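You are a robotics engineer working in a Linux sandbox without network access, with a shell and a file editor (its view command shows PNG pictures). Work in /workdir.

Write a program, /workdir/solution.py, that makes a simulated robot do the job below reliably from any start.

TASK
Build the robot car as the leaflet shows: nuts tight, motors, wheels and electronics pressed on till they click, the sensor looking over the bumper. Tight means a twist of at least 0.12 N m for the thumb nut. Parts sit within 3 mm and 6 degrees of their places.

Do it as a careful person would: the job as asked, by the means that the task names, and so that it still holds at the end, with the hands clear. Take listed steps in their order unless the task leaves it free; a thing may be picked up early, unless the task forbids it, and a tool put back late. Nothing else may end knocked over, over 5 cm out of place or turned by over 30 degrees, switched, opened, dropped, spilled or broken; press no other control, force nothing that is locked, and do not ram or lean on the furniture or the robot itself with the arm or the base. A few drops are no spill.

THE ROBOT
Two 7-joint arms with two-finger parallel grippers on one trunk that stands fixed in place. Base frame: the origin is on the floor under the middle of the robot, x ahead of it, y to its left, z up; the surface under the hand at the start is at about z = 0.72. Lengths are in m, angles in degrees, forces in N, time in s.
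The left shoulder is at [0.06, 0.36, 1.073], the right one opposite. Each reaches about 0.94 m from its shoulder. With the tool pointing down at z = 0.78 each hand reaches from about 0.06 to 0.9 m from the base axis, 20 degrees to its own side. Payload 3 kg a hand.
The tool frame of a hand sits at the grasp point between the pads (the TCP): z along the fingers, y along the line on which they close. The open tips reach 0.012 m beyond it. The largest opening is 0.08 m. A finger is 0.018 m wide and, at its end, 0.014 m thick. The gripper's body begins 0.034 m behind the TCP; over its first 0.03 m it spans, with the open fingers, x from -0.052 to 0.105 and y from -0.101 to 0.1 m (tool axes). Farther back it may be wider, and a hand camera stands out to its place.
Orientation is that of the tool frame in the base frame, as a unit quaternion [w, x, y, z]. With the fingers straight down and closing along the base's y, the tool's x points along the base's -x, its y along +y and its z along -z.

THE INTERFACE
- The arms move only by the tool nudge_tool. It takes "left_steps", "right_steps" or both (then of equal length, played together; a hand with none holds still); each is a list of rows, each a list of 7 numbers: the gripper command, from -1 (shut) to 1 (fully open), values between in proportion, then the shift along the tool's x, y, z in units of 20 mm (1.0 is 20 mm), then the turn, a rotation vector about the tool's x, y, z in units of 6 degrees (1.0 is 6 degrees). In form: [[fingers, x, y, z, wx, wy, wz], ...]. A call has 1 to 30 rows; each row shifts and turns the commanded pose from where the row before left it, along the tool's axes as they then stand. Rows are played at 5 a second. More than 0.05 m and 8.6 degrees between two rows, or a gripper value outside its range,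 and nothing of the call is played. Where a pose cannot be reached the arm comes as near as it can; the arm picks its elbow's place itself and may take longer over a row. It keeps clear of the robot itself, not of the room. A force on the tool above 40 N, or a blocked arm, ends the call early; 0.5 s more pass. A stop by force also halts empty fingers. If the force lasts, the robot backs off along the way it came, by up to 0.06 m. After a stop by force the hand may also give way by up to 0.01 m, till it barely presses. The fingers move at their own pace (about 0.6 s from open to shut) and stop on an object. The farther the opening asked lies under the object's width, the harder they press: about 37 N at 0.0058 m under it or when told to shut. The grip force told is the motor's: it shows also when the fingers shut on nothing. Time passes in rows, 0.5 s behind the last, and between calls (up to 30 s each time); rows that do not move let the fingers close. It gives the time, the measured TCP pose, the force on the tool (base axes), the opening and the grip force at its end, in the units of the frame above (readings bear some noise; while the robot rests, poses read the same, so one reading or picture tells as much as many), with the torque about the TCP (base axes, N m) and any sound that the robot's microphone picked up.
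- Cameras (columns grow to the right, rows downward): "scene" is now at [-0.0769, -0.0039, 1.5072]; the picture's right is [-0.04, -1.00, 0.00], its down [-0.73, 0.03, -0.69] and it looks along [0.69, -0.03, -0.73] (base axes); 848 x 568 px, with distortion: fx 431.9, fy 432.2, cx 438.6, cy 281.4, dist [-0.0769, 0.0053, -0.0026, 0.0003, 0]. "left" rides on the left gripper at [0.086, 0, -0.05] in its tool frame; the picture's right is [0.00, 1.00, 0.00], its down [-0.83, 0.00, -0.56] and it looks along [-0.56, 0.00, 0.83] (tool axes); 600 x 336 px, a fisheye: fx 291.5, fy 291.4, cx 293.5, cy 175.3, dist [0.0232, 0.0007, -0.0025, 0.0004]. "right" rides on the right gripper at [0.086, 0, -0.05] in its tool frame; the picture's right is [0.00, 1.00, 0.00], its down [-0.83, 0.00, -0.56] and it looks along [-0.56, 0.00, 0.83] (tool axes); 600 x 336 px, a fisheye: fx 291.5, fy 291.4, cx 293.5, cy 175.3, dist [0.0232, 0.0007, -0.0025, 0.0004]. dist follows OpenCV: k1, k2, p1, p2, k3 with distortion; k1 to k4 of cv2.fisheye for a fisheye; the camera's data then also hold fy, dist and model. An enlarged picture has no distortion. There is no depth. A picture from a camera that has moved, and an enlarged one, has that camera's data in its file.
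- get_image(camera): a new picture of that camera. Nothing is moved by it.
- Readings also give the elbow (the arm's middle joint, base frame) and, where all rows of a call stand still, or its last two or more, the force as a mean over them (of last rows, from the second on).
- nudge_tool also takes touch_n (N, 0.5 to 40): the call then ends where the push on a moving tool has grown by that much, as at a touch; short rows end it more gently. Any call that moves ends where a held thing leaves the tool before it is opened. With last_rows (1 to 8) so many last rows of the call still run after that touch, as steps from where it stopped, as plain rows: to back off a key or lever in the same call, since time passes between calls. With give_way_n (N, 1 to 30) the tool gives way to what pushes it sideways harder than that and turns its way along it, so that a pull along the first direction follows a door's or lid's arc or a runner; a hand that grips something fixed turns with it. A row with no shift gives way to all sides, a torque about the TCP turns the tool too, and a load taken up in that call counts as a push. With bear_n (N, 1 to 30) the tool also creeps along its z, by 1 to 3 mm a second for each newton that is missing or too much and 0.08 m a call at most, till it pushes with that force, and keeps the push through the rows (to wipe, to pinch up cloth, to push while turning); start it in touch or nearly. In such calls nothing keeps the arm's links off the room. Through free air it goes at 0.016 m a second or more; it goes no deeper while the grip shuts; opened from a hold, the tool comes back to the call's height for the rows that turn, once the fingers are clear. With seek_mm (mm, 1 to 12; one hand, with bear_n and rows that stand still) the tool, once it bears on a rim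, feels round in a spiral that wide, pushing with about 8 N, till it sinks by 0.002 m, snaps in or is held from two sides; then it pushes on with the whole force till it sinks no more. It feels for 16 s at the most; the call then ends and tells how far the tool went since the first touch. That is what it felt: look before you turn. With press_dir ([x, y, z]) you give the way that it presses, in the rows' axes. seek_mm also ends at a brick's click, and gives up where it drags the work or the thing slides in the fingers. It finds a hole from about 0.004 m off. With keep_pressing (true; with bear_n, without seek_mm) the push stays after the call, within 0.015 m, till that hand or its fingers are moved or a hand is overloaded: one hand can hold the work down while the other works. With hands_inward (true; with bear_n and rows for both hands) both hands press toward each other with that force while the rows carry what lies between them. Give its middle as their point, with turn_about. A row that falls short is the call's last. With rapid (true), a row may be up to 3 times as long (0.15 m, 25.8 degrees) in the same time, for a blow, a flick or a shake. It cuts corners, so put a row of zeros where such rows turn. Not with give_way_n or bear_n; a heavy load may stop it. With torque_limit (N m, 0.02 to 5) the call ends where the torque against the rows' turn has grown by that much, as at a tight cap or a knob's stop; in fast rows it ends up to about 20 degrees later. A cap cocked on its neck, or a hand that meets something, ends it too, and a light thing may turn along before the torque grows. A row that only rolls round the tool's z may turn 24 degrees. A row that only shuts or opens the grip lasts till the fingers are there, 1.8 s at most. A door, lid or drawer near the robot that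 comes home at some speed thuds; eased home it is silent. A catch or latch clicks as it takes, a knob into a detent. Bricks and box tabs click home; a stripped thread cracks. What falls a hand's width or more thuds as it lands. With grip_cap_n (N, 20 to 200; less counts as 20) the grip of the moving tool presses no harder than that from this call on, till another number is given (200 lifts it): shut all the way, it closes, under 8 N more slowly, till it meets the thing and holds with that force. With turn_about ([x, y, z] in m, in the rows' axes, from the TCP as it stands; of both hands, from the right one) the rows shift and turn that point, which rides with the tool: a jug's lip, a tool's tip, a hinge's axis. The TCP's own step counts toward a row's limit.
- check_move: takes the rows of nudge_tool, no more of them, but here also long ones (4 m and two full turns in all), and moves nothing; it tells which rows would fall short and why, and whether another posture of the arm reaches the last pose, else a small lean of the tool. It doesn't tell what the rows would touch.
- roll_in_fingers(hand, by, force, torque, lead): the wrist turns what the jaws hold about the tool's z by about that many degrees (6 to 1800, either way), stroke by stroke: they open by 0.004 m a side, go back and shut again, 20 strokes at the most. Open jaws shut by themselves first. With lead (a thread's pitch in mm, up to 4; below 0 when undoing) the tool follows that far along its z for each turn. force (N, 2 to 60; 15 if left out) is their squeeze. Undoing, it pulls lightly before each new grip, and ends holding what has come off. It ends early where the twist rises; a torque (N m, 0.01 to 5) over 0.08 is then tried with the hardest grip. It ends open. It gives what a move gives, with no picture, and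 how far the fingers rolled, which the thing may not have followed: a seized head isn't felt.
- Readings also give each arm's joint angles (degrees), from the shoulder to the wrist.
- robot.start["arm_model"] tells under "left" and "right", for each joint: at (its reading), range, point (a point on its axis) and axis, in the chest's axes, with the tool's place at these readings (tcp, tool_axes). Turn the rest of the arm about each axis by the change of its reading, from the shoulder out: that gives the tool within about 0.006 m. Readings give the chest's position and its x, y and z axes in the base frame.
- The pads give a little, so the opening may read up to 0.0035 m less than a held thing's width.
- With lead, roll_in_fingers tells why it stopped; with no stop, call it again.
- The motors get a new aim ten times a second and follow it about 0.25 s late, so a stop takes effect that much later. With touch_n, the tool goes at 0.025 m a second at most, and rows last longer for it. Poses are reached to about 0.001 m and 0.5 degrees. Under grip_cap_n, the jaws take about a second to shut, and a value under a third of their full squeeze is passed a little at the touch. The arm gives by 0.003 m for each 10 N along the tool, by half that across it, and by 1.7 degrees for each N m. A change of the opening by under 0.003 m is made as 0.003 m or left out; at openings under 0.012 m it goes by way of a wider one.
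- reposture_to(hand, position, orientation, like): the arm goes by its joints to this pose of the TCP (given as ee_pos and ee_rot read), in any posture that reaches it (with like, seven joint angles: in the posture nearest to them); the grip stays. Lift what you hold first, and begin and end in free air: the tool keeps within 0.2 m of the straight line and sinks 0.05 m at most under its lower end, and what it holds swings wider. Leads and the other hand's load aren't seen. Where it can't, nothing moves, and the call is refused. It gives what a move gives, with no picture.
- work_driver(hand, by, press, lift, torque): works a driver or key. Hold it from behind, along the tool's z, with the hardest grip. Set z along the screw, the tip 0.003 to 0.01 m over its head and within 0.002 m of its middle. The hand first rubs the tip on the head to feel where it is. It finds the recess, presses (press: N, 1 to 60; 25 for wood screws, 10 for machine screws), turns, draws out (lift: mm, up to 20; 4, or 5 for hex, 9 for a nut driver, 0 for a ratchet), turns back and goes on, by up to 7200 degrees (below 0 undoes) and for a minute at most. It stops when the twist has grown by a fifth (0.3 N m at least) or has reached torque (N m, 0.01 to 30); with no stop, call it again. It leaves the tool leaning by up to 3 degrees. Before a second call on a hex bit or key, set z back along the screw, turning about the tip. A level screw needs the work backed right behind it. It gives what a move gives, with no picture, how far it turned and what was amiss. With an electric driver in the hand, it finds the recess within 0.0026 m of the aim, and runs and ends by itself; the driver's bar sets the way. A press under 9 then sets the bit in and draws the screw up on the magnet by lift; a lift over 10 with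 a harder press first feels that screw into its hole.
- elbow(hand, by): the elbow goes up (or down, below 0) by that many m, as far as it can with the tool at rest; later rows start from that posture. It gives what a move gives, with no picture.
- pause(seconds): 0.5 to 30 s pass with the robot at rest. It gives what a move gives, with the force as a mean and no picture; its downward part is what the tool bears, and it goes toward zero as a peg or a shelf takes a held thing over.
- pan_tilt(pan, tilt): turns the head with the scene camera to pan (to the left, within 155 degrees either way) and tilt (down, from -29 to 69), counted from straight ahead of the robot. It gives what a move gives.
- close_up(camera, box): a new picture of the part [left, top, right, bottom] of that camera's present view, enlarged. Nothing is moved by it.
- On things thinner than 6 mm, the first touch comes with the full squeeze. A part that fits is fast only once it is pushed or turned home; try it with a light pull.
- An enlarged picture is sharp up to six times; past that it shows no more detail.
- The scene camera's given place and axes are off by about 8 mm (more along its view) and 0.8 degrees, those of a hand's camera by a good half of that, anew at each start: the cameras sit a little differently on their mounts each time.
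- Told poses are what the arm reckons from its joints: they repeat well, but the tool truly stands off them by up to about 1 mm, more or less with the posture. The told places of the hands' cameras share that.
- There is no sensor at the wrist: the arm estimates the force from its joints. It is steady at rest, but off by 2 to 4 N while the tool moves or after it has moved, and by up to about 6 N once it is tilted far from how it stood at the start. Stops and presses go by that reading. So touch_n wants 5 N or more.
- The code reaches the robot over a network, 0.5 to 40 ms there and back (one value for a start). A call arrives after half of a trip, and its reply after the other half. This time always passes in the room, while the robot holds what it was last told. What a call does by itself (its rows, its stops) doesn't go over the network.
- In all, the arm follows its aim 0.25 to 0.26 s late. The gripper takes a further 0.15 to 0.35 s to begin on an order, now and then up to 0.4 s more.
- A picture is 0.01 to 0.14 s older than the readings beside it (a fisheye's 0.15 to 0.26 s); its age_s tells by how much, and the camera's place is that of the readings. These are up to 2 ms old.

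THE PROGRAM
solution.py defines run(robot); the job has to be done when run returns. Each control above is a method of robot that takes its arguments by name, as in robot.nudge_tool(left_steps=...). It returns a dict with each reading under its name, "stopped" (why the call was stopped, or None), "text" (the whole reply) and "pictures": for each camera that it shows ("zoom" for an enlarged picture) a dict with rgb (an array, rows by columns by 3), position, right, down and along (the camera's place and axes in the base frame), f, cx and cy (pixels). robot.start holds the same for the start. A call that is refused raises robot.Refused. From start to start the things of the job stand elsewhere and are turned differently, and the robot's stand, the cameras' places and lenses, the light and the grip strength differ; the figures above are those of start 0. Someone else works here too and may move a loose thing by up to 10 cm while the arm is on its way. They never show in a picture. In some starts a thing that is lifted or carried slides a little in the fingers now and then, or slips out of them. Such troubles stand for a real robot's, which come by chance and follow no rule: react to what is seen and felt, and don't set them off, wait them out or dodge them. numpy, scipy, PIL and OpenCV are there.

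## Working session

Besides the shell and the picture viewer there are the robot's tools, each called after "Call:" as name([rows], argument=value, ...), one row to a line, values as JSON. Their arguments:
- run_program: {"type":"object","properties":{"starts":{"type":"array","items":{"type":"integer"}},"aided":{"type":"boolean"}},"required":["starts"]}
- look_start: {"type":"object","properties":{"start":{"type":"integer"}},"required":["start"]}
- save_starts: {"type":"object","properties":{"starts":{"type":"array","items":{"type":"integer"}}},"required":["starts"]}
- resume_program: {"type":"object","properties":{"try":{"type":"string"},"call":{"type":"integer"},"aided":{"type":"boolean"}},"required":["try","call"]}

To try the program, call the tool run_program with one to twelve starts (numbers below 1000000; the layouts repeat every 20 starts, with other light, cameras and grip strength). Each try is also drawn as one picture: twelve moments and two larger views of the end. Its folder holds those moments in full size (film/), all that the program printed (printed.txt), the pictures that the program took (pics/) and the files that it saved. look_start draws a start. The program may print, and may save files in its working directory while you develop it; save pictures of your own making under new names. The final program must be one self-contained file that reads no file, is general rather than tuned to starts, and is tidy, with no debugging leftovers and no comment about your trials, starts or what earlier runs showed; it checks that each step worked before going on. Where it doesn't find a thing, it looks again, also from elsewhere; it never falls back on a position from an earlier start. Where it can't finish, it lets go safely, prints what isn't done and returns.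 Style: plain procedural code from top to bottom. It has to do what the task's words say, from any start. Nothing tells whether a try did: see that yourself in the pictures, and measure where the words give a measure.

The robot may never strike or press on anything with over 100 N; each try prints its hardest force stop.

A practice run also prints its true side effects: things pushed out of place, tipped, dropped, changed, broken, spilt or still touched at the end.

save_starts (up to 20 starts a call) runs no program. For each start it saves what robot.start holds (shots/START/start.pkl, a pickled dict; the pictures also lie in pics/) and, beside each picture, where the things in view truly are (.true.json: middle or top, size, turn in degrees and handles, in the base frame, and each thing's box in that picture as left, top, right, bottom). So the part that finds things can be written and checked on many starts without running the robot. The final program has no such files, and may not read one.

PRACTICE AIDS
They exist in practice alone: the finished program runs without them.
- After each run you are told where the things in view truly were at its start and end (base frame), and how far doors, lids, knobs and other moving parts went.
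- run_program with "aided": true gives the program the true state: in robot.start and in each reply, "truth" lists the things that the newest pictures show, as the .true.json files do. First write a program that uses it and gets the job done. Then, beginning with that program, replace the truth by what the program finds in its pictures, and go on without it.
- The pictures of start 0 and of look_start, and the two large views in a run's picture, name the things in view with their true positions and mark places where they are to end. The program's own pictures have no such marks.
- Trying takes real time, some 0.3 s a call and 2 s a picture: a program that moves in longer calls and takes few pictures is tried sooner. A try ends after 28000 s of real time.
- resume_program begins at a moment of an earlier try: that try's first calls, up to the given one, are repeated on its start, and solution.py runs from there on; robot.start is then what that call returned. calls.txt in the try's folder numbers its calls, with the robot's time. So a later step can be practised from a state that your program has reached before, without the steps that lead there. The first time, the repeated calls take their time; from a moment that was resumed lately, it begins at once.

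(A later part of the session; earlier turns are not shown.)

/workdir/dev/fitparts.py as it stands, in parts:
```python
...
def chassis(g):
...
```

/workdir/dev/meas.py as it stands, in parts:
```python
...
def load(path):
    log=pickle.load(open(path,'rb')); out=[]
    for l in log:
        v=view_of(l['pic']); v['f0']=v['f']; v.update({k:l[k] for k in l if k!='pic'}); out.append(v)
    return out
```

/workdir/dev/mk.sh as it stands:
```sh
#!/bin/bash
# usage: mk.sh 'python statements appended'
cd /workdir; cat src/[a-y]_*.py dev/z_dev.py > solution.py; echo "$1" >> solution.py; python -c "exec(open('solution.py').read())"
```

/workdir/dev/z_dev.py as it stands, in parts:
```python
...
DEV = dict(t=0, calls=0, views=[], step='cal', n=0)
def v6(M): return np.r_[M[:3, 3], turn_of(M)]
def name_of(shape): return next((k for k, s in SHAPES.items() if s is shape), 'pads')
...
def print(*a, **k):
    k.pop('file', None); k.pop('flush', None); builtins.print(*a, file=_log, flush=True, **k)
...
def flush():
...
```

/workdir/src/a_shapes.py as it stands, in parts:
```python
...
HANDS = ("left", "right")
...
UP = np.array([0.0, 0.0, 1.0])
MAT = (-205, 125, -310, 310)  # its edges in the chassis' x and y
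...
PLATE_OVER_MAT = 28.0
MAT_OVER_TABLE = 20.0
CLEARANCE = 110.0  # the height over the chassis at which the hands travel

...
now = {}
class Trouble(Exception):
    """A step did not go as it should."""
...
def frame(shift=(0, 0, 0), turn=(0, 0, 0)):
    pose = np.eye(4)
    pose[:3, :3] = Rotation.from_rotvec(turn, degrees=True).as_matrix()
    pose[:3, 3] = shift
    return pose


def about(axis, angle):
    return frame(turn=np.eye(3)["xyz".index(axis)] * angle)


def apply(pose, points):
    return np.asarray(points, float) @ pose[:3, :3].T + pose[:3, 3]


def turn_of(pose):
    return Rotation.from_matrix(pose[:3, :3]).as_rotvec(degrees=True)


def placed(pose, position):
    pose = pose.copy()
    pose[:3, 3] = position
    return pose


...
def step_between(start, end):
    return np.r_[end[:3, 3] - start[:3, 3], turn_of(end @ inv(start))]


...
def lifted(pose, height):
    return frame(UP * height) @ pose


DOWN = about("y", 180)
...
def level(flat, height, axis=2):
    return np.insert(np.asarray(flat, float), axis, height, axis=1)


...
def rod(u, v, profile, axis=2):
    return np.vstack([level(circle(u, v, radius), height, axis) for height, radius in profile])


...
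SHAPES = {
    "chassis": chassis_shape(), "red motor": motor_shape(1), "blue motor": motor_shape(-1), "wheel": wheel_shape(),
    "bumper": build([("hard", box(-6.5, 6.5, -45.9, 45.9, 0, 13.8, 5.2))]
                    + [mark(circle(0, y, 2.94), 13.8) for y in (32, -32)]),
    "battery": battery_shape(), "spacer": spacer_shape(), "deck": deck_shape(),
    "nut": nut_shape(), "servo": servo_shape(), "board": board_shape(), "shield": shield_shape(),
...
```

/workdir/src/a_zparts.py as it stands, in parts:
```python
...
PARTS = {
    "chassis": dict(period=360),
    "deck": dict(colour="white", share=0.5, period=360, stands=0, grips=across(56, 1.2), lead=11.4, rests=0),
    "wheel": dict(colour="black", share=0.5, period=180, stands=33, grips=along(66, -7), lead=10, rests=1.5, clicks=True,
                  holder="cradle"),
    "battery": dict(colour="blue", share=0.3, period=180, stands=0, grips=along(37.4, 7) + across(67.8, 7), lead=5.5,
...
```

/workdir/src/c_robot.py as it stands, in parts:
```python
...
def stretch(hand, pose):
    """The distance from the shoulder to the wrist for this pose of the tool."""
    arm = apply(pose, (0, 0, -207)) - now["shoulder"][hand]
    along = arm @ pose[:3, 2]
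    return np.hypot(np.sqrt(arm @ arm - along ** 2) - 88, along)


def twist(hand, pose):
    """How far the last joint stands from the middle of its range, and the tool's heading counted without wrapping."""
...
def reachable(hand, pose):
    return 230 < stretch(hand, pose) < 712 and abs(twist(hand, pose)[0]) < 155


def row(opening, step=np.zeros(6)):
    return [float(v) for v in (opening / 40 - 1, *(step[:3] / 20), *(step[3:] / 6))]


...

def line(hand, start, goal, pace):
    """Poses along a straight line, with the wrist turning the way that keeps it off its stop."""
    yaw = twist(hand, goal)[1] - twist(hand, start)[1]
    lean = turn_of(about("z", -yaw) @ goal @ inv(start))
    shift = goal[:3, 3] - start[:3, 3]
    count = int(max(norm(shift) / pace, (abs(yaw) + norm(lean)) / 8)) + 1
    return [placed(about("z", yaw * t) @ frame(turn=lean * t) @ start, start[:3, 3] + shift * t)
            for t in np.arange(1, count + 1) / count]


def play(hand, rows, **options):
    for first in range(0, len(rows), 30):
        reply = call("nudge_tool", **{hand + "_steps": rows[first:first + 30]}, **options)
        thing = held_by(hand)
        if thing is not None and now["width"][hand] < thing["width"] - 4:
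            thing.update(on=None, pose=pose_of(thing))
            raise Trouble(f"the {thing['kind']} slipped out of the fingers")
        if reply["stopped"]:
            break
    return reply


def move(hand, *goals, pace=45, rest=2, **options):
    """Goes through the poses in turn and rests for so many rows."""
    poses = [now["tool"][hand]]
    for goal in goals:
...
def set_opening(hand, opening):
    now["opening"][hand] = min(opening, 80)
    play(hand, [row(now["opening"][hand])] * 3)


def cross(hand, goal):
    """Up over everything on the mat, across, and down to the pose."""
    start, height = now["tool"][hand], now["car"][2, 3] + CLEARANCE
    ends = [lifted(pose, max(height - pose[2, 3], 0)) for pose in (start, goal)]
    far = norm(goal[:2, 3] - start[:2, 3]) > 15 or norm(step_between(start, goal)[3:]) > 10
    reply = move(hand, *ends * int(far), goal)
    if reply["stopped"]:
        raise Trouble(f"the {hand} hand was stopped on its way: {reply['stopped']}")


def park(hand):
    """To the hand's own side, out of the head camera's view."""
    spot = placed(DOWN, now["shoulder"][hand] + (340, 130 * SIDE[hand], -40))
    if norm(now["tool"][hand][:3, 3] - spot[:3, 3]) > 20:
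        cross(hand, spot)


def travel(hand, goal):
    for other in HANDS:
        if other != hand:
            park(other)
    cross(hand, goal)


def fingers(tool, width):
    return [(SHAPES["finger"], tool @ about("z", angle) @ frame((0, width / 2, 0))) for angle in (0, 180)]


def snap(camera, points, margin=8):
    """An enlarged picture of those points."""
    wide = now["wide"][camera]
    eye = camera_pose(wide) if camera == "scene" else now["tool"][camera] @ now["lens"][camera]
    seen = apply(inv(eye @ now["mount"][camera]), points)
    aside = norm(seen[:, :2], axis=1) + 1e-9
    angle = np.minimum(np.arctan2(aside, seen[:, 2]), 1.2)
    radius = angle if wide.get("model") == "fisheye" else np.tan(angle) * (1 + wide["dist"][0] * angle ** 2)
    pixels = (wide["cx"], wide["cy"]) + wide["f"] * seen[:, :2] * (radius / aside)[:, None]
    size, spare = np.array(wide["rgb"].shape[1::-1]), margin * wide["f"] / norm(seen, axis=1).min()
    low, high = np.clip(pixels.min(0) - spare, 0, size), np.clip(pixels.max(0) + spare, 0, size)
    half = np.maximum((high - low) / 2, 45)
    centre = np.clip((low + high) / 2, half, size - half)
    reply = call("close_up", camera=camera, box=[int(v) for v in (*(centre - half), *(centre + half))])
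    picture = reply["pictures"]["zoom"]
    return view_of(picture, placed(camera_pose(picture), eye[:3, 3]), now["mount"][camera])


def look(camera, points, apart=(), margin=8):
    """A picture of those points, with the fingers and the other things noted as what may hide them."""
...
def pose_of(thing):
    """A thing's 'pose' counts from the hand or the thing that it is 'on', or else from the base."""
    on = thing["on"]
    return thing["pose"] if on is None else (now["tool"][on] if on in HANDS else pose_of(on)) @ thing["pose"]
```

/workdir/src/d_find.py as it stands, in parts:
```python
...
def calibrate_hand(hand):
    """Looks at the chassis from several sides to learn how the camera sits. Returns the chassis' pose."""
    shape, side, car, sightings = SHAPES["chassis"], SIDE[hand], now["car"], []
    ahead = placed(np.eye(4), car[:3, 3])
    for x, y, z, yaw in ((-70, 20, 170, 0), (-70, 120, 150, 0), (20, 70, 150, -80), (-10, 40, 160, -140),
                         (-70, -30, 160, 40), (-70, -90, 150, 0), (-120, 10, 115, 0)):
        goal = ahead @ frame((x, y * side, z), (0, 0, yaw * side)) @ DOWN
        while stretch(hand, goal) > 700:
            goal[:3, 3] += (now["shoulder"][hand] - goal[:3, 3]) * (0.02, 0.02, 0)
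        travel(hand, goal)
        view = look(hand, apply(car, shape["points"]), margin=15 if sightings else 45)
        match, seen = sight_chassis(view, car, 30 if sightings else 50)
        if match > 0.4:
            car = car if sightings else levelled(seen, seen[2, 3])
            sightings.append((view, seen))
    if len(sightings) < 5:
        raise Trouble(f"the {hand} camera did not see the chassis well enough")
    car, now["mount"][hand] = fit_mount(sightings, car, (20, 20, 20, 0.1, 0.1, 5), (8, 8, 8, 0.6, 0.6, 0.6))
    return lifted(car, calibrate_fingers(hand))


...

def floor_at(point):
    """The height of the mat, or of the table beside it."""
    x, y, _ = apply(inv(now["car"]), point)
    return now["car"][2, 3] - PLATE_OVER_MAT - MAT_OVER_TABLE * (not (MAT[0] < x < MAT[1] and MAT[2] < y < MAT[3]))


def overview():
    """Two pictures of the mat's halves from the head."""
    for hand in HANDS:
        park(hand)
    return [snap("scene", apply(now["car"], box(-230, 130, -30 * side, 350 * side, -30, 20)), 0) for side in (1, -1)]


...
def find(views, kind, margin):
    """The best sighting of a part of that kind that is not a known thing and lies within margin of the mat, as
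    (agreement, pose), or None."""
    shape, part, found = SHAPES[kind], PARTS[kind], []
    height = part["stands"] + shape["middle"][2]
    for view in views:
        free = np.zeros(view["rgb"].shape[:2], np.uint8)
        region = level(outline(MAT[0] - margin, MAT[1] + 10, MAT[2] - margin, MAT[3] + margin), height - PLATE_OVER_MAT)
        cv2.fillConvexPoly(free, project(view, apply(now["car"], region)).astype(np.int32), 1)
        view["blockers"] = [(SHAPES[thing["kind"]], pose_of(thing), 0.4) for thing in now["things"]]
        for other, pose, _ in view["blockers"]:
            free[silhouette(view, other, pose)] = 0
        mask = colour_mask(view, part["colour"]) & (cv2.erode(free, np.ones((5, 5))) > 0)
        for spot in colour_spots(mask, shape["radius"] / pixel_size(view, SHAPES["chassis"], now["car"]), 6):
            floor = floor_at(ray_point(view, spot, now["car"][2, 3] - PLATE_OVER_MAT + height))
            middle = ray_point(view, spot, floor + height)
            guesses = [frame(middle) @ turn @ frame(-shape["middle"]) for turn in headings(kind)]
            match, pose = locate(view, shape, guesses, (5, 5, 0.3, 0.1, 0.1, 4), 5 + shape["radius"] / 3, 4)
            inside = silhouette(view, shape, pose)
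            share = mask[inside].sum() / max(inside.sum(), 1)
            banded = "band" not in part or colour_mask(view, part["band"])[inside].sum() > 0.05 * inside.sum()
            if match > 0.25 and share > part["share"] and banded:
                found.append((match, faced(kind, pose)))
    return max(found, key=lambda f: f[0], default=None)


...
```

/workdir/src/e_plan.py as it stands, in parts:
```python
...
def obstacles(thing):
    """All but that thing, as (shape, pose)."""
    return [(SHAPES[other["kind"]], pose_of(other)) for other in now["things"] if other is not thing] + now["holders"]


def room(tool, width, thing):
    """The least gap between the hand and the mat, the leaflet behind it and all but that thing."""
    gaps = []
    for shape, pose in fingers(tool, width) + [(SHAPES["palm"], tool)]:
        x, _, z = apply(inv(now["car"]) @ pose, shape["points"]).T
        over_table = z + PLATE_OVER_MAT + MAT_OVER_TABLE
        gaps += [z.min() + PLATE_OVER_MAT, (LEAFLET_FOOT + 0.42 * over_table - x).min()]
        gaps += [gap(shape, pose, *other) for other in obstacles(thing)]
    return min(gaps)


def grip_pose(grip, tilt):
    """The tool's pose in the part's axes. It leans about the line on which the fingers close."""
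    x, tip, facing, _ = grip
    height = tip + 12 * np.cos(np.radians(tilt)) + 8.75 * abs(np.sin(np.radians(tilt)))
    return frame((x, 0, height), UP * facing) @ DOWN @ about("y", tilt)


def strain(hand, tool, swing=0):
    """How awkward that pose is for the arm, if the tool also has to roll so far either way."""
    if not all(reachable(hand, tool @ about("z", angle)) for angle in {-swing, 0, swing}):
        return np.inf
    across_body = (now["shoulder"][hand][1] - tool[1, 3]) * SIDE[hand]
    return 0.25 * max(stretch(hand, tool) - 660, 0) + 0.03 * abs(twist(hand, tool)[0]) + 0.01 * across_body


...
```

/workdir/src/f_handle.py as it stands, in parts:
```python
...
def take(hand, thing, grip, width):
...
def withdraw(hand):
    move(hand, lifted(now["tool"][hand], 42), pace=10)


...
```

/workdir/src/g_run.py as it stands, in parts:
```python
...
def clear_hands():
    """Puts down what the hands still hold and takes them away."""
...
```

```bash
cd /workdir; cat dev/tv.py; cat /tmp/tp.py; cat /tmp/tp3.py; python - <<'E'
import pickle
S=pickle.load(open('shots/8/start.pkl','rb'))
import pprint; pprint.pprint(S['arm_model']['left'])
E
```

```text
import os; os.environ['OMP_NUM_THREADS']='1'; os.environ['OPENBLAS_NUM_THREADS']='1'
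import glob,pickle,time,sys,re
for f in sorted(glob.glob('/workdir/src/[a-y]_*.py')): exec(compile(open(f).read(),f,'exec'))
np.set_printoptions(precision=2,suppress=True,linewidth=200)
def v6(M): return np.r_[M[:3,3],turn_of(M)]
def draw(v,items,gain=1.2,gap=4):
    im=(255*(v['rgb']/255.)**(1/gain)).astype(np.uint8)
    for k,(sh,p) in enumerate(items):
        for x,y in visible_edges(v,SHAPES[sh] if isinstance(sh,str) else sh,p,gap)[1]:
            cv2.circle(im,(int(round(x*8)),int(round(y*8))),6,((0,255,0),(255,0,255),(255,255,0),(0,255,255))[k%4],-1,cv2.LINE_AA,3)
    return im
def save(ims,path,cols=3,scale=1):
    ims=[cv2.resize(i,None,fx=scale,fy=scale,interpolation=cv2.INTER_AREA) for i in ims]
    H=max(i.shape[0] for i in ims);W=max(i.shape[1] for i in ims)
    o=np.zeros((H*((len(ims)+cols-1)//cols),W*min(cols,len(ims)),3),np.uint8)
    for k,i in enumerate(ims): o[(k//cols)*H:(k//cols)*H+i.shape[0],(k%cols)*W:(k%cols)*W+i.shape[1]]=i
    cv2.imwrite(path,o[...,::-1])
KIT=[('wheel',(611,208,773),0),('wheel',(611,-328,773),180),('red motor',(612,125,740),0),('blue motor',(612,-245,740),0),('battery',(522,195,740),0),('servo',(448.4,225,740),0),('sensor',(444.7,172,740),90),('bumper',(377,165,740),0),
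 ('spacer',(522,115,740),0),('spacer',(492,70,740),0),('spacer',(462,115,740),0),('spacer',(432,70,740),0),('nut',(385,18,740),0),('nut',(385,-34,740),0),('nut',(385,-86,740),0),('nut',(385,-138,740),0),('deck',(445,-328,740),0),('board',(502,-230,747.4),0),('shield',(402,-230,740),0)]
def kit(C): return [(k,frame(np.array(p)-(531,-60,768)+C,(0,0,a))) for k,p,a in KIT]
def sil(v,sh,p):
    m=np.zeros(v['rgb'].shape[:2],np.uint8)
    for c in sh['corners']: cv2.fillConvexPoly(m,cv2.convexHull(np.round(project(v,apply(p,c))).astype(np.int32)),1)
    return m>0
def load_views(pattern):
    out=[]
    for f in sorted(glob.glob(pattern)):
        for l in pickle.load(open(f,'rb')):
            v=view_of(dict(rgb=l['rgb'],f=l['f'],cx=l['centre'][0],cy=l['centre'][1]),l['told'],np.eye(4))
            v.update(eye=l['eye'],tag=l['tag'],tool=l['tool'],width=l['width'],fits=l['fits'],camera=l['camera'],file=f,blockers=[(SHAPES[k],p,g) for k,p,g in l['blockers']]); out.append(v)
    return out
def tune(make,params,groups,spread=(3,3,3,2,2,2),steps=(.4,.2,.1)):
    """groups: list of [views,pose]; coordinate descent on edge residuals"""
    def cost(p):
        sh=make(**p); c=0
        for g in groups:
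            pose=fit(g[0],sh,g[1],spread,.6,g[1])
            for v in g[0]:
                _,px,n=visible_edges(v,sh,pose); ps=pixel_size(v,sh,pose); o,s=nearest_edges(v['image'],px,n,max(1/ps,2))
                c-=np.mean(s/(s+8)*np.exp(-.5*(o*ps/.25)**2))
        return c/sum(len(g[0]) for g in groups)
    best=cost(params); print(round(best,3))
    for st in steps:
        for k in params:
            for d in (st,-st):
                while True:
                    q=dict(params,**{k:params[k]+d}); c=cost(q)
                    if c>=best-1e-4: break
                    best,params=c,q
        for g in groups: g[1]=fit(g[0],make(**params),g[1],spread,1,g[1])
        print(round(best,3),{k:round(x,2) for k,x in params.items()},flush=True)
    return params
exec(open('/workdir/dev/tv.py').read())
now['shoulder']={'left':np.array([60,360,1073.]),'right':np.array([60,-360,1073.])}
def nm(r):
    h,g,w,goal=r; tilt=np.degrees(np.arcsin(g[2,0])); return f"{h[0]}{np.degrees(np.arctan2(-g[0,1],g[1,1])):.0f}"+(f"/{tilt:.0f}" if abs(tilt)>1 else '')
def setup(c):
    C=frame((*c,768)); now['car']=C
    now['things']=[dict(kind='chassis',pose=C,on=None,fast=True)]+[dict(kind=k,pose=p,on=None) for k,p in kit(C[:3,3])]
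    now['holders']=[(SHAPES[PARTS[t['kind']]['holder']],t['pose']) for t in now['things'] if 'holder' in PARTS[t['kind']]]
def route(th,goal,scr):
    r=plan(th,pose_of(th),goal,scr)
    if r: return nm(r)
    for spot in free_spots(th):
        r2=plan(th,spot,goal,scr); r1=r2 and plan(th,pose_of(th),spot,lean=55)
        if r1: return f"RELAY({nm(r1)} {v6(inv(now['car'])@spot)[:2]} {nm(r2)})"
    return 'NONE'
if __name__=='__main__':
  for c in ((731,-110),(731,-160),(731,40),(731,-60),(481,-60)):
    setup(c); t0=time.time(); s=str(c)
    for kind,hk,seat in STEPS:
        host=next(t for t in now['things'] if t['kind']==hk)
        th=min([t for t in now['things'] if t['kind']==kind and not t.get('fast')],key=lambda t:norm((pose_of(t)-pose_of(host)@seat)[:3,3]))
        s+=f" {kind[:3]}:"+route(th,pose_of(host)@seat,kind=='nut')
        th.update(on=host,pose=seat,fast=True)
    print(s,f'{time.time()-t0:.0f}s')
__name__='x'; exec(open('/tmp/tp.py').read())
rng=np.random.default_rng(int(sys.argv[1])); from collections import Counter
LAY=[(531,-60)]*3+[(531,40)]+[(581,-10)]*3+[(581,-160),(631,-60)]+[(631,-110)]*3+[(631,-10),(681,-60),(681,40),(681,-10),(681,-160)]+[(731,-110)]*3
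res=Counter()
for n in range(int(sys.argv[2])):
    c=LAY[rng.integers(20)]; setup(c); k=rng.integers(19)
    for i,(kind,hk,seat) in enumerate(STEPS):
        host=next(t for t in now['things'] if t['kind']==hk)
        th=min([t for t in now['things'] if t['kind']==kind and not t.get('fast')],key=lambda t:norm((pose_of(t)-pose_of(host)@seat)[:3,3]))
        if i==k: break
        th.update(on=host,pose=seat,fast=True)
    if 'holder' in PARTS[kind]: continue
    sh=SHAPES[kind]
    for _ in range(200):
        a=rng.uniform(0,6.28); d=rng.uniform(30,100); p=stepped(th['pose'],(d*np.cos(a),d*np.sin(a),0,0,0,rng.uniform(-25,25)))
        x,y,_=apply(inv(now['car'])@p,sh['points']).T
        if MAT[0]<x.min() and x.max()<MAT[1]+10 and MAT[2]<y.min() and y.max()<MAT[3] and all(gap(sh,lifted(p,u),*o)>7.9 for o in obstacles(th) for u in (0,20)): break
    else: continue
    th['pose']=p; t0=time.time(); r=route(th,pose_of(host)@seat,kind=='nut'); res[r[:4] if r[0] in 'NR' else 'ok']+=1
    if r=='NONE': print(c,kind,v6(inv(now['car'])@p)[[0,1,5]].round(),'%.0fs'%(time.time()-t0),flush=True)
print(res)
{'at': [6.07, -21.25, 8.23, 144.09, 3.57, 57.0, 11.86],
 'axis': [[0.0, 0.0, -1.0],
          [0.1057, 0.9944, 0.0],
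          [0.3603, -0.0383, -0.932],
          [0.2372, 0.9701, 0.0519],
          [-0.8209, 0.1716, 0.5446],
          [0.2044, 0.9789, -0.0004],
          [0.0001, 0.0004, 1.0]],
 'point': [[0.06, 0.36, 0.0],
           [0.06, 0.36, 0.0],
           [-0.0539, 0.3721, 0.2945],
           [0.0206, 0.3523, 0.3241],
           [0.3787, 0.2722, 0.184],
           [0.3787, 0.2722, 0.184],
           [0.4648, 0.2542, 0.077]],
 'range': [[-164.0, 164.0],
           [-99.0, 99.0],
           [-164.0, 164.0],
           [6.0, 174.0],
           [-164.0, 164.0],
           [-33.0, 179.0],
           [-209.0, 119.0]],
 'slides': [False, False, False, False, False, False, False],
 'tcp': [0.4648, 0.2542, -0.023],
 'tool_axes': [[-1.0, -0.0012, 0.0001],
               [-0.0012, 1.0, -0.0004],
               [-0.0001, -0.0004, -1.0]]}
```

```bash
cd /workdir/runs/027_start64/ov; ls | grep -E "_(2|3|11|15|16|18)\.jpg" | tr '\n' ' '; cat /workdir/dev/sheet.py; python /workdir/dev/sheet.py /tmp/s.png 4 400 $(ls *_2.jpg *_3.jpg | head -16)
```

```text
0099_l_2.jpg 0101_l_2.jpg 0103_l_2.jpg 0105_l_2.jpg 0111_l_2.jpg 0113_l_2.jpg 0124_l_2.jpg 0126_l_2.jpg 0129_r_3.jpg 0131_r_3.jpg 0133_r_3.jpg 0135_r_3.jpg 0140_r_3.jpg 0142_r_3.jpg 0156_r_3.jpg 0158_r_3.jpg 0346_r_11.jpg 0348_r_11.jpg 0350_r_11.jpg 0352_r_11.jpg 0357_r_11.jpg 0359_r_11.jpg 0417_r_11.jpg 0419_r_11.jpg 0661_l_15.jpg 0663_l_15.jpg 0665_l_15.jpg 0667_l_15.jpg 0672_l_15.jpg 0674_l_15.jpg 0687_l_15.jpg 0689_l_15.jpg 0692_r_16.jpg 0694_r_16.jpg 0696_r_16.jpg 0698_r_16.jpg 0703_r_16.jpg 0705_r_16.jpg 0715_r_16.jpg 0717_r_16.jpg 0748_l_18.jpg 0750_l_18.jpg 0752_l_18.jpg 0754_l_18.jpg 0760_l_18.jpg 0762_l_18.jpg 0772_l_18.jpg 0774_l_18.jpg import sys
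from PIL import Image, ImageDraw
def sheet(files,out,cols=3,size=None):
    ims=[Image.open(f).convert('RGB') for f in files]
    if size: ims=[im.resize((size,int(im.height*size/im.width)),Image.LANCZOS) for im in ims]
    W=max(i.width for i in ims);H=max(i.height for i in ims)
    o=Image.new('RGB',(W*cols,H*((len(ims)+cols-1)//cols)))
    for i,im in enumerate(ims):
        o.paste(im,((i%cols)*W,(i//cols)*H))
        ImageDraw.Draw(o).text(((i%cols)*W+3,(i//cols)*H+3),'/'.join(files[i].split('/')[-3::2]) if files[i].count('/')>1 else files[i],fill=(255,255,0))
    o.save(out)
if __name__=='__main__':
    sheet(sys.argv[4:],sys.argv[1],int(sys.argv[2]),int(sys.argv[3]) or None)
```

View /tmp/s.png

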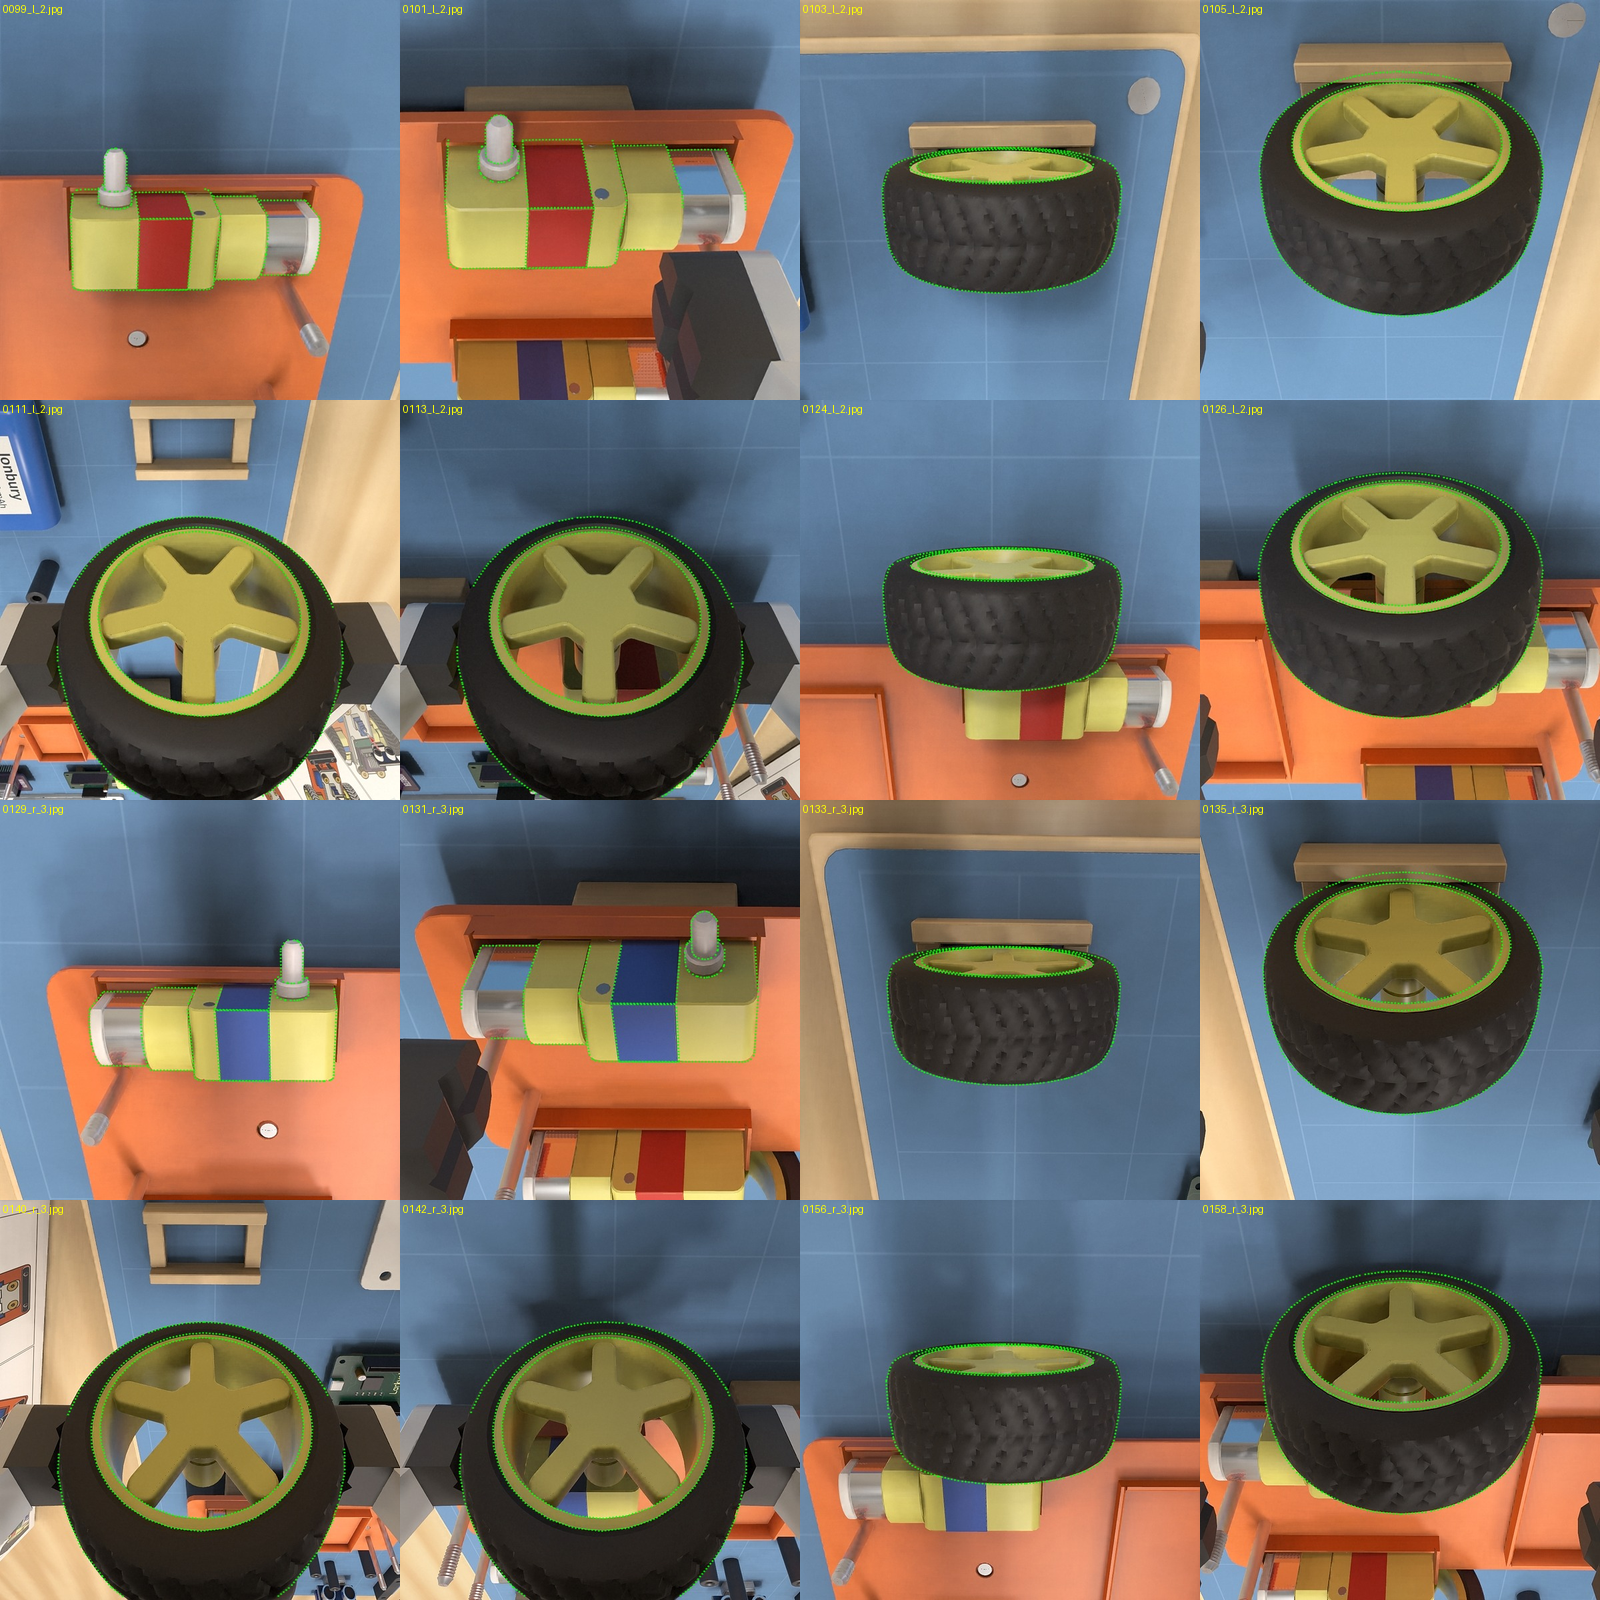

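```bash
cd /workdir; cp -r src /tmp/src_v1; python - <<'E'
import re
p='src/c_robot.py'; s=open(p).read()
old=s[s.index('def line('):s.index('def play(')]
new='''def line(hand, start, goal, pace):
    """Poses along a straight line, with the wrist turning the way that keeps it off its stop."""
    ends = []
    for pose in (start, goal):
        heading = twist(hand, pose)[1]
        ends.append(np.r_[pose[:3, 3], turn_of(pose @ inv(about("z", heading) @ DOWN)), heading])
    span = ends[1] - ends[0]
    count = int(max(norm(span[:3]) / pace, (norm(span[3:6]) + abs(span[6])) / 8)) + 1
    return [frame(at[:3], at[3:6]) @ about("z", at[6]) @ DOWN for at in np.linspace(*ends, count + 1)[1:]]


def backed(tool, distance):
    """The tool drawn up along its pads."""
    way = UP - tool[:3, 1] * tool[2, 1]
    return frame(way / norm(way) * distance) @ tool


def within_reach(hand, pose):
    """The pose, drawn toward the shoulder if it is too far for the arm."""
    while stretch(hand, pose) > 700:
        pose = frame((now["shoulder"][hand] - pose[:3, 3]) * (0.02, 0.02, 0)) @ pose
    return pose


'''
s=s.replace(old,new)
old=s[s.index('def cross('):s.index('def park(')]
new='''def go(hand, *goals, pace=45):
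    """A move through free air."""
    reply = move(hand, *goals, pace=pace)
    if reply["stopped"] or norm(now["tool"][hand][:3, 3] - goals[-1][:3, 3]) > 12:
        raise Trouble(f"the {hand} hand did not get through: {reply['stopped'] or 'out of reach'}")


def cross(hand, goal):
    """Up over everything on the mat, across, and down to the pose."""
    start, height = now["tool"][hand], now["car"][2, 3] + CLEARANCE
    ends = [lifted(pose, max(height - pose[2, 3], 0)) for pose in (start, goal)]
    far = norm(goal[:2, 3] - start[:2, 3]) > 15 or norm(step_between(start, goal)[3:]) > 10
    go(hand, *ends * int(far), goal)


'''
s=s.replace(old,new)
s=s.replace('''def snap(camera''','''def hand_shapes(tool, width):
    return fingers(tool, width) + [(SHAPES["palm"], tool)]


def snap(camera''')
open(p,'w').write(s)
p='src/d_find.py'; s=open(p).read()
s=s.replace('''        goal = ahead @ frame((x, y * side, z), (0, 0, yaw * side)) @ DOWN
        while stretch(hand, goal) > 700:
            goal[:3, 3] += (now["shoulder"][hand] - goal[:3, 3]) * (0.02, 0.02, 0)
        travel(hand, goal)
''','''        travel(hand, within_reach(hand, ahead @ frame((x, y * side, z), (0, 0, yaw * side)) @ DOWN))
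''')
s+='''

def look_round(point, reach):
    """Pictures from three sides of all within reach of the point."""
    hand = min(HANDS, key=lambda hand: stretch(hand, placed(DOWN, point)))
    spot = placed(DOWN, np.r_[point[:2], max(point[2] + 90 + reach / 2, now["car"][2, 3] + CLEARANCE)])
    off, heading = twist(hand, spot)
    views = []
    for turn in (-100, 0, 100):
        travel(hand, within_reach(hand, placed(about("z", heading - off + turn), spot[:3, 3]) @ DOWN @ frame((10, 0, 0))))
        views.append(look(hand, point + rod(0, 0, [(-15, reach), (15, reach)]), margin=0))
    return views
'''
open(p,'w').write(s)
p='src/e_plan.py'; s=open(p).read()
s=s.replace('fingers(tool, width) + [(SHAPES["palm"], tool)]','hand_shapes(tool, width)')
s+='''

# ---------------------------------------------------------------- choosing a way

def cells(points):
    """The rows and columns of those points in a map of 3 mm cells round the chassis."""
    return np.clip((points[..., :2] - now["car"][:2, 3]) / 3 + 160.5, 0, 319).astype(np.int32)


def skyline(thing):
    """A map of how far all but that thing stands over the mat, with 12 mm to spare all round."""
    heights = np.zeros((320, 320), np.float32)
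    for shape, pose in obstacles(thing):
        for corners in shape["corners"]:
            points = apply(pose, corners)
            patch = cv2.fillConvexPoly(np.zeros_like(heights), cv2.convexHull(cells(points)[:, ::-1].copy()), 1)
            heights = np.maximum(heights, patch * np.float32(points[:, 2].max() - mat_height()))
    return cv2.dilate(heights, cv2.getStructuringElement(cv2.MORPH_ELLIPSE, (9, 9)))


def carry_path(hand, thing, goal):
    """Poses that bring a held part to the tool's pose 'goal'. They keep it low and over as few things as they can, so
    that a slip does little harm."""
    heights, start = skyline(thing), now["tool"][hand]
    part = apply(thing["pose"], SHAPES[thing["kind"]]["points"])
    body = np.vstack([part] + [apply(pose, shape["points"]) for shape, pose in hand_shapes(np.eye(4), thing["width"])])
    rim = apply(placed(goal, 0), part[::len(part) // 40 + 1])

    def cost(via):
        legs = [np.linspace(end, via, int(norm(via - end) / 5) + 1) for end in (start[:3, 3], goal[:3, 3])]
        under = heights[tuple(cells(np.vstack(legs)[:, None] + rim).T)].max(0)
        return (1 + 4 * (under > 0) + under / 20).sum()

    grid = apply(now["car"], level(list(itertools.product(range(MAT[0], MAT[1], 15), range(MAT[2], MAT[3], 15))), 0))
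    via = next(via for via in (placed(goal, point) for point in sorted([goal[:3, 3], *grid], key=cost))
               if reachable(hand, via) or via[0, 3] == goal[0, 3])
    poses = [start] + line(hand, start, via, 12) + line(hand, via, goal, 12)
    needed = [pose[2, 3] + mat_height() + max(OVER_LOOSE_PARTS - apply(pose, part)[:, 2].min(),
                                              (heights[tuple(cells(apply(pose, body)).T)] + 8 - apply(pose, body)[:, 2]).max())
              for pose in poses]
    needed = np.maximum.accumulate(np.maximum(needed, start[2, 3]))
    return [placed(pose, np.r_[pose[:2, 3], z]) for pose, z in zip(poses, np.r_[needed[1:], needed[-1]])] + [goal]
'''
open(p,'w').write(s)
p='src/d_find.py'; s=open(p).read()
s=s.replace('''def floor_at(point):
    """The height of the mat, or of the table beside it."""
    x, y, _ = apply(inv(now["car"]), point)
    return now["car"][2, 3] - PLATE_OVER_MAT - MAT_OVER_TABLE''','''def mat_height():
    return now["car"][2, 3] - PLATE_OVER_MAT


def floor_at(point):
    """The height of the mat, or of the table beside it."""
    x, y, _ = apply(inv(now["car"]), point)
    return mat_height() - MAT_OVER_TABLE''')
s=s.replace('now["car"][2, 3] - PLATE_OVER_MAT + height','mat_height() + height')
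open(p,'w').write(s)
p='src/a_shapes.py'; s=open(p).read()
s=s.replace('''CLEARANCE = 110.0''','''OVER_LOOSE_PARTS = 36.0  # the least height over the mat at which a part is carried
CLEARANCE = 110.0''')
open(p,'w').write(s)
E
cat > dev/x_drop.py <<'E'
def drops():
    cases = []
    def pick(kind, near):
        th = min([t for t in now['things'] if t['kind'] == kind and not t.get('fast') and not t.get('done')], key=lambda t: norm(apply(inv(now['car']), pose_of(t)[:3, 3])[:2] - near))
        return th
    for kind, near, to, turn, h, moving in CASES:
        try:
            th = pick(kind, near); DEV['step'] = f'd{len(cases)}'
            sh = SHAPES[kind]
            goal = frame(turn=turn) @ placed(pose_of(th), 0); goal = placed(goal, apply(now['car'], (*to, 0)) - apply(goal, sh['middle']))
            goal = lifted(goal, mat_height() + h - apply(goal, sh['points'])[:, 2].min())
            opts = []
            for hand in HANDS:
                for g in PARTS[kind]['grips']:
                    for tilt in range(-30, 31, 10):
                        G = grip_pose(g, tilt); T = goal @ G
                        c = strain(hand, pose_of(th) @ G) + strain(hand, T) + 100 * (1 + T[2, 2]) + 0.2 * abs(tilt)
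                        if c < np.inf: opts.append((c, hand, G, g[3]))
            hand, G, w = next(o[1:] for o in sorted(opts, key=lambda o: o[0]) if room(pose_of(th) @ o[2], o[3] + 10, th) > 0.8 and room(goal @ o[2], o[3] + 10, th) > 2)
            take(hand, th, G, w)
            T = goal @ inv(th['pose'])
            t0 = time.time(); path = carry_path(hand, th, frame((0, 40 * moving, 0)) @ T); print('  path', len(path), '%.2fs' % (time.time() - t0), [v6(inv(now['car']) @ p)[:3].round().astype(int).tolist() for p in path[::4]])
            go(hand, *path, pace=15)
            last = pose_of(th)
            if moving:
                step = np.r_[T[:3, :3].T @ (0, -15, 0), 0, 0, 0]; th['on'] = None
                play(hand, [row(0, step)] + [row(w + 8, step)] * 4 + [row(w + 8)] * 3); now['opening'][hand] = w + 8
            else:
                th['on'] = None; set_opening(hand, w + 10)
            now['things'] = [t for t in now['things'] if t is not th]
            now['opening'][hand] = 80; withdraw(hand)
            point = apply(goal, sh['middle']); point[2] = mat_height() + 20
            views = look_round(point, 50 + sh['radius'] / 2)
            truth = now['robot'].get_image(camera=views[0]['camera']).get('truth')
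            cases.append(dict(kind=kind, point=point, last=last, truth=truth, tags=[v['tag'] for v in views], things=[(t['kind'], pose_of(t)) for t in now['things']], holders=[(name_of(s), p) for s, p in now['holders']], car=now['car']))
            print('dropped', kind, point, [t for t in truth or [] if norm(np.array(t.get('middle', (0, 0, 0))) * 1000 - point) < 70])
            pickle.dump(cases, open('cases.pkl', 'wb')); flush()
        except Exception as e:
            print('case failed', kind, traceback.format_exc()[-400:]); cases.append(None); clear_hands()
    overview()
CASES = [('red motor', (81, 185), (75, 175), (65, 0, 0), 40, 0), ('blue motor', (81, -185), (75, -160), (65, 0, 0), 40, 0),
 ('wheel', (80, 268), (70, 100), (0, 0, 0), 36, 1), ('wheel', (80, -268), (35, -235), (65, 0, 0), 30, 0),
 ('servo', (-81, 285), (-130, 280), (65, 0, 0), 40, 0), ('sensor', (-86, 231), (-80, 245), (50, 0, 0), 35, 0),
 ('spacer', (-99, 130), (-110, 110), (0, 60, 0), 35, 0), ('spacer', (-39, 130), (-53, 25), (0, 0, 0), 45, 1), ('spacer', (-9, 175), (-20, 95), (0, 0, 0), 36, 1),
 ('nut', (-145, 78), (-165, 80), (0, 70, 0), 35, 0), ('nut', (-145, 26), (15, -27), (0, 0, 0), 70, 0), ('nut', (-145, -26), (-160, -10), (0, 0, 0), 36, 1),
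 ('bumper', (-154, 225), (-78, -50), (0, 0, 20), 72, 0), ('battery', (-9, 255), (-55, 185), (0, 0, 0), 36, 0),
 ('board', (-29, -170), (-30, -105), (0, 0, 0), 36, 1), ('shield', (-128, -170), (70, 10), (0, 0, 0), 72, 0), ('deck', (-86, -268), (-100, -185), (0, 0, 0), 36, 1)]
E
dev/mk.sh "$(cat dev/x_drop.py)
RESUME,FIRST,LAST,EXTRA='/workdir/runs/027_start64/state_0.pkl',0,0,drops"; grep "state 0" runs/027_start64/log.txt
```

```text
== state 0 at call 40 t=80.3
```

Call:
resume_program(try="runs/027_start64", call=40, aided=true)

```text
start 64: the program ran to its end; ended at 670 s after 307 calls; force stops 0; side effects: none; picture: runs/028_start64/film.png
truly, at the start (base frame, m): battery pack middle [0.522, 0.195, 0.749], turned -90.0 degrees; bumper bar middle [0.377, 0.165, 0.747], turned -90.0 degrees; upper deck middle [0.445, -0.328, 0.749], turned -90.0 degrees; deck spacer middle [0.522, 0.115, 0.753], turned -90.0 degrees; deck spacer middle [0.492, 0.07, 0.753], turned -90.0 degrees; deck spacer middle [0.462, 0.115, 0.753], turned -90.0 degrees; deck spacer middle [0.432, 0.07, 0.753], turned -90.0 degrees; red banded motor middle [0.612, 0.125, 0.751], turned -90.0 degrees; car wheel middle [0.611, 0.208, 0.773], turned -180.0 degrees; blue banded motor middle [0.612, -0.245, 0.751], turned -90.0 degrees; car wheel middle [0.611, -0.328, 0.773], turned 0.0 degrees; thumb nut middle [0.385, 0.018, 0.745], turned -90.0 degrees; thumb nut middle [0.385, -0.034, 0.745], turned -90.0 degrees; thumb nut middle [0.385, -0.086, 0.745], turned -90.0 degrees; thumb nut middle [0.385, -0.138, 0.745], turned -90.0 degrees; control board middle [0.502, -0.23, 0.752], turned -90.0 degrees
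truly, at the end (base frame, m): battery pack middle [0.507, 0.122, 0.753], turned -93.0 degrees; bumper bar middle [0.455, -0.131, 0.771], turned -18.0 degrees; upper deck middle [0.432, -0.231, 0.753], turned -90.0 degrees; deck spacer middle [0.511, 0.045, 0.753], turned -90.0 degrees; deck spacer middle [0.483, -0.09, 0.775], turned 174.0 degrees; deck spacer middle [0.462, 0.115, 0.753], turned -90.0 degrees; deck spacer middle [0.424, 0.051, 0.746], turned -90.0 degrees; red banded motor middle [0.612, 0.125, 0.751], turned -90.0 degrees; car wheel middle [0.603, 0.055, 0.773], turned 180.0 degrees; blue banded motor middle [0.613, -0.2, 0.751], turned -100.0 degrees; car wheel middle [0.564, -0.3, 0.76], turned 90.0 degrees; thumb nut middle [0.367, 0.02, 0.749], turned -91.0 degrees; thumb nut middle [0.472, 0.005, 0.745], turned -78.0 degrees; thumb nut middle [0.372, -0.062, 0.745], turned -91.0 degrees; thumb nut middle [0.385, -0.138, 0.745], turned -90.0 degrees; control board middle [0.51, -0.168, 0.745], turned -63.0 degrees
```

```bash
cd /workdir/runs/028_start64; grep -v "measure\|held\|touch_n\|took" log.txt | cut -c1-260; cd ov; ls *_d*.jpg | wc -l; ls *_s_*
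```

```text
== state 0 at call 40 t=0
case failed red motor st recent call last):
  File "solution.py", line 1392, in drops
    hand, G, w = next(o[1:] for o in sorted(opts, key=lambda o: o[0]) if room(pose_of(th) @ o[2], o[3] + 10, th) > 0.8 and room(goal @ o[2], o[3] + 10, th) > 2)
                 ~~~~^^^^^^^^^^^^^^^^^^^^^^^^^^^^^^^^^^^^^^^^^^^^^^^^^^^^^^^^^^^^^^^^^^^^^^^^^^^^^^^^^^^^^^^^^^^^^^^^^^^^^^^^^^^^^^^^^^^^^^^^^^^^^^^^^^^^^^^^^^^
StopIteration

  path 12 0.53s [[80, -184, 67], [78, -176, 67], [76, -168, 67]]
dropped blue motor [ 606.33 -219.18  762.  ] []
  path 15 0.31s [[79, 267, 86], [76, 225, 86], [73, 183, 86], [70, 140, 86]]
dropped wheel [601.03  40.82 762.  ] []
  path 12 0.30s [[79, -268, 86], [59, -257, 86], [40, -245, 86]]
dropped wheel [ 566.42 -294.23  762.  ] []
case failed servo st recent call last):
  File "solution.py", line 1392, in drops
    hand, G, w = next(o[1:] for o in sorted(opts, key=lambda o: o[0]) if room(pose_of(th) @ o[2], o[3] + 10, th) > 0.8 and room(goal @ o[2], o[3] + 10, th) > 2)
                 ~~~~^^^^^^^^^^^^^^^^^^^^^^^^^^^^^^^^^^^^^^^^^^^^^^^^^^^^^^^^^^^^^^^^^^^^^^^^^^^^^^^^^^^^^^^^^^^^^^^^^^^^^^^^^^^^^^^^^^^^^^^^^^^^^^^^^^^^^^^^^^^
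StopIteration

  path 10 0.42s [[-86, 235, 73], [-82, 237, 73], [-80, 239, 73]]
dropped sensor [450.85 185.64 762.  ] []
  path 15 0.27s [[-101, 129, 75], [-123, 120, 75], [-145, 110, 75], [-108, 110, 75]]
dropped spacer [421.01  50.6  762.  ] []
  path 10 0.30s [[-39, 130, 73], [-47, 93, 73], [-53, 65, 73]]
dropped spacer [478.11 -34.33 762.  ] []
  path 8 0.35s [[-9, 175, 73], [-18, 143, 73]]
dropped spacer [511.03  35.71 762.  ] []
  path 12 0.27s [[-148, 78, 66], [-150, 79, 66], [-153, 80, 66]]
dropped nut [366.05  20.54 762.  ] []
case failed nut Traceback (most recent call last):
  File "solution.py", line 1393, in drops
    take(hand, th, G, w)
    ~~~~^^^^^^^^^^^^^^^^
  File "solution.py", line 1336, in g
    r = f(*a, **k); after(r, *a, **k); return r
  File "solution.py", line 1091, in take
    raise Trouble(f"the fingers did not close on the {thing['kind']}")
<run_path>.Trouble: the fingers did not close on the nut

  path 14 0.24s [[-146, -26, 62], [-168, -3, 62], [-190, 20, 62], [-160, 30, 62]]
dropped nut [371.16 -69.46 762.  ] []
  path 35 0.30s [[-154, 225, 64], [-165, 181, 64], [-175, 138, 64], [-186, 95, 64], [-197, 52, 64], [-196, 15, 64], [-160, -5, 64], [-123, -25, 64], [-87, -45, 64]]
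dropped bumper [ 453.2  -109.36  762.  ] []
  path 14 0.30s [[-9, 255, 67], [-27, 241, 67], [-43, 221, 67], [-55, 185, 67]]
dropped battery [475.93 125.67 762.  ] []
  path 13 0.38s [[-29, -170, 65], [-30, -128, 65], [-30, -86, 65], [-30, -65, 20]]
dropped board [ 501.27 -164.3   762.  ] []
  path 30 0.31s [[-130, -170, 69], [-115, -150, 69], [-100, -130, 69], [-66, -102, 69], [-32, -74, 69], [2, -46, 69], [36, -18, 69], [70, 10, 69]]
dropped shield [601.13 -49.18 762.  ] []
  path 23 0.33s [[-86, -268, 59], [-121, -242, 59], [-155, -216, 59], [-190, -190, 59], [-150, -170, 59], [-109, -150, 59]]
dropped deck [ 431.36 -244.39  762.  ] []
88
0332_s_d16.jpg
0333_s_d16.jpg
```

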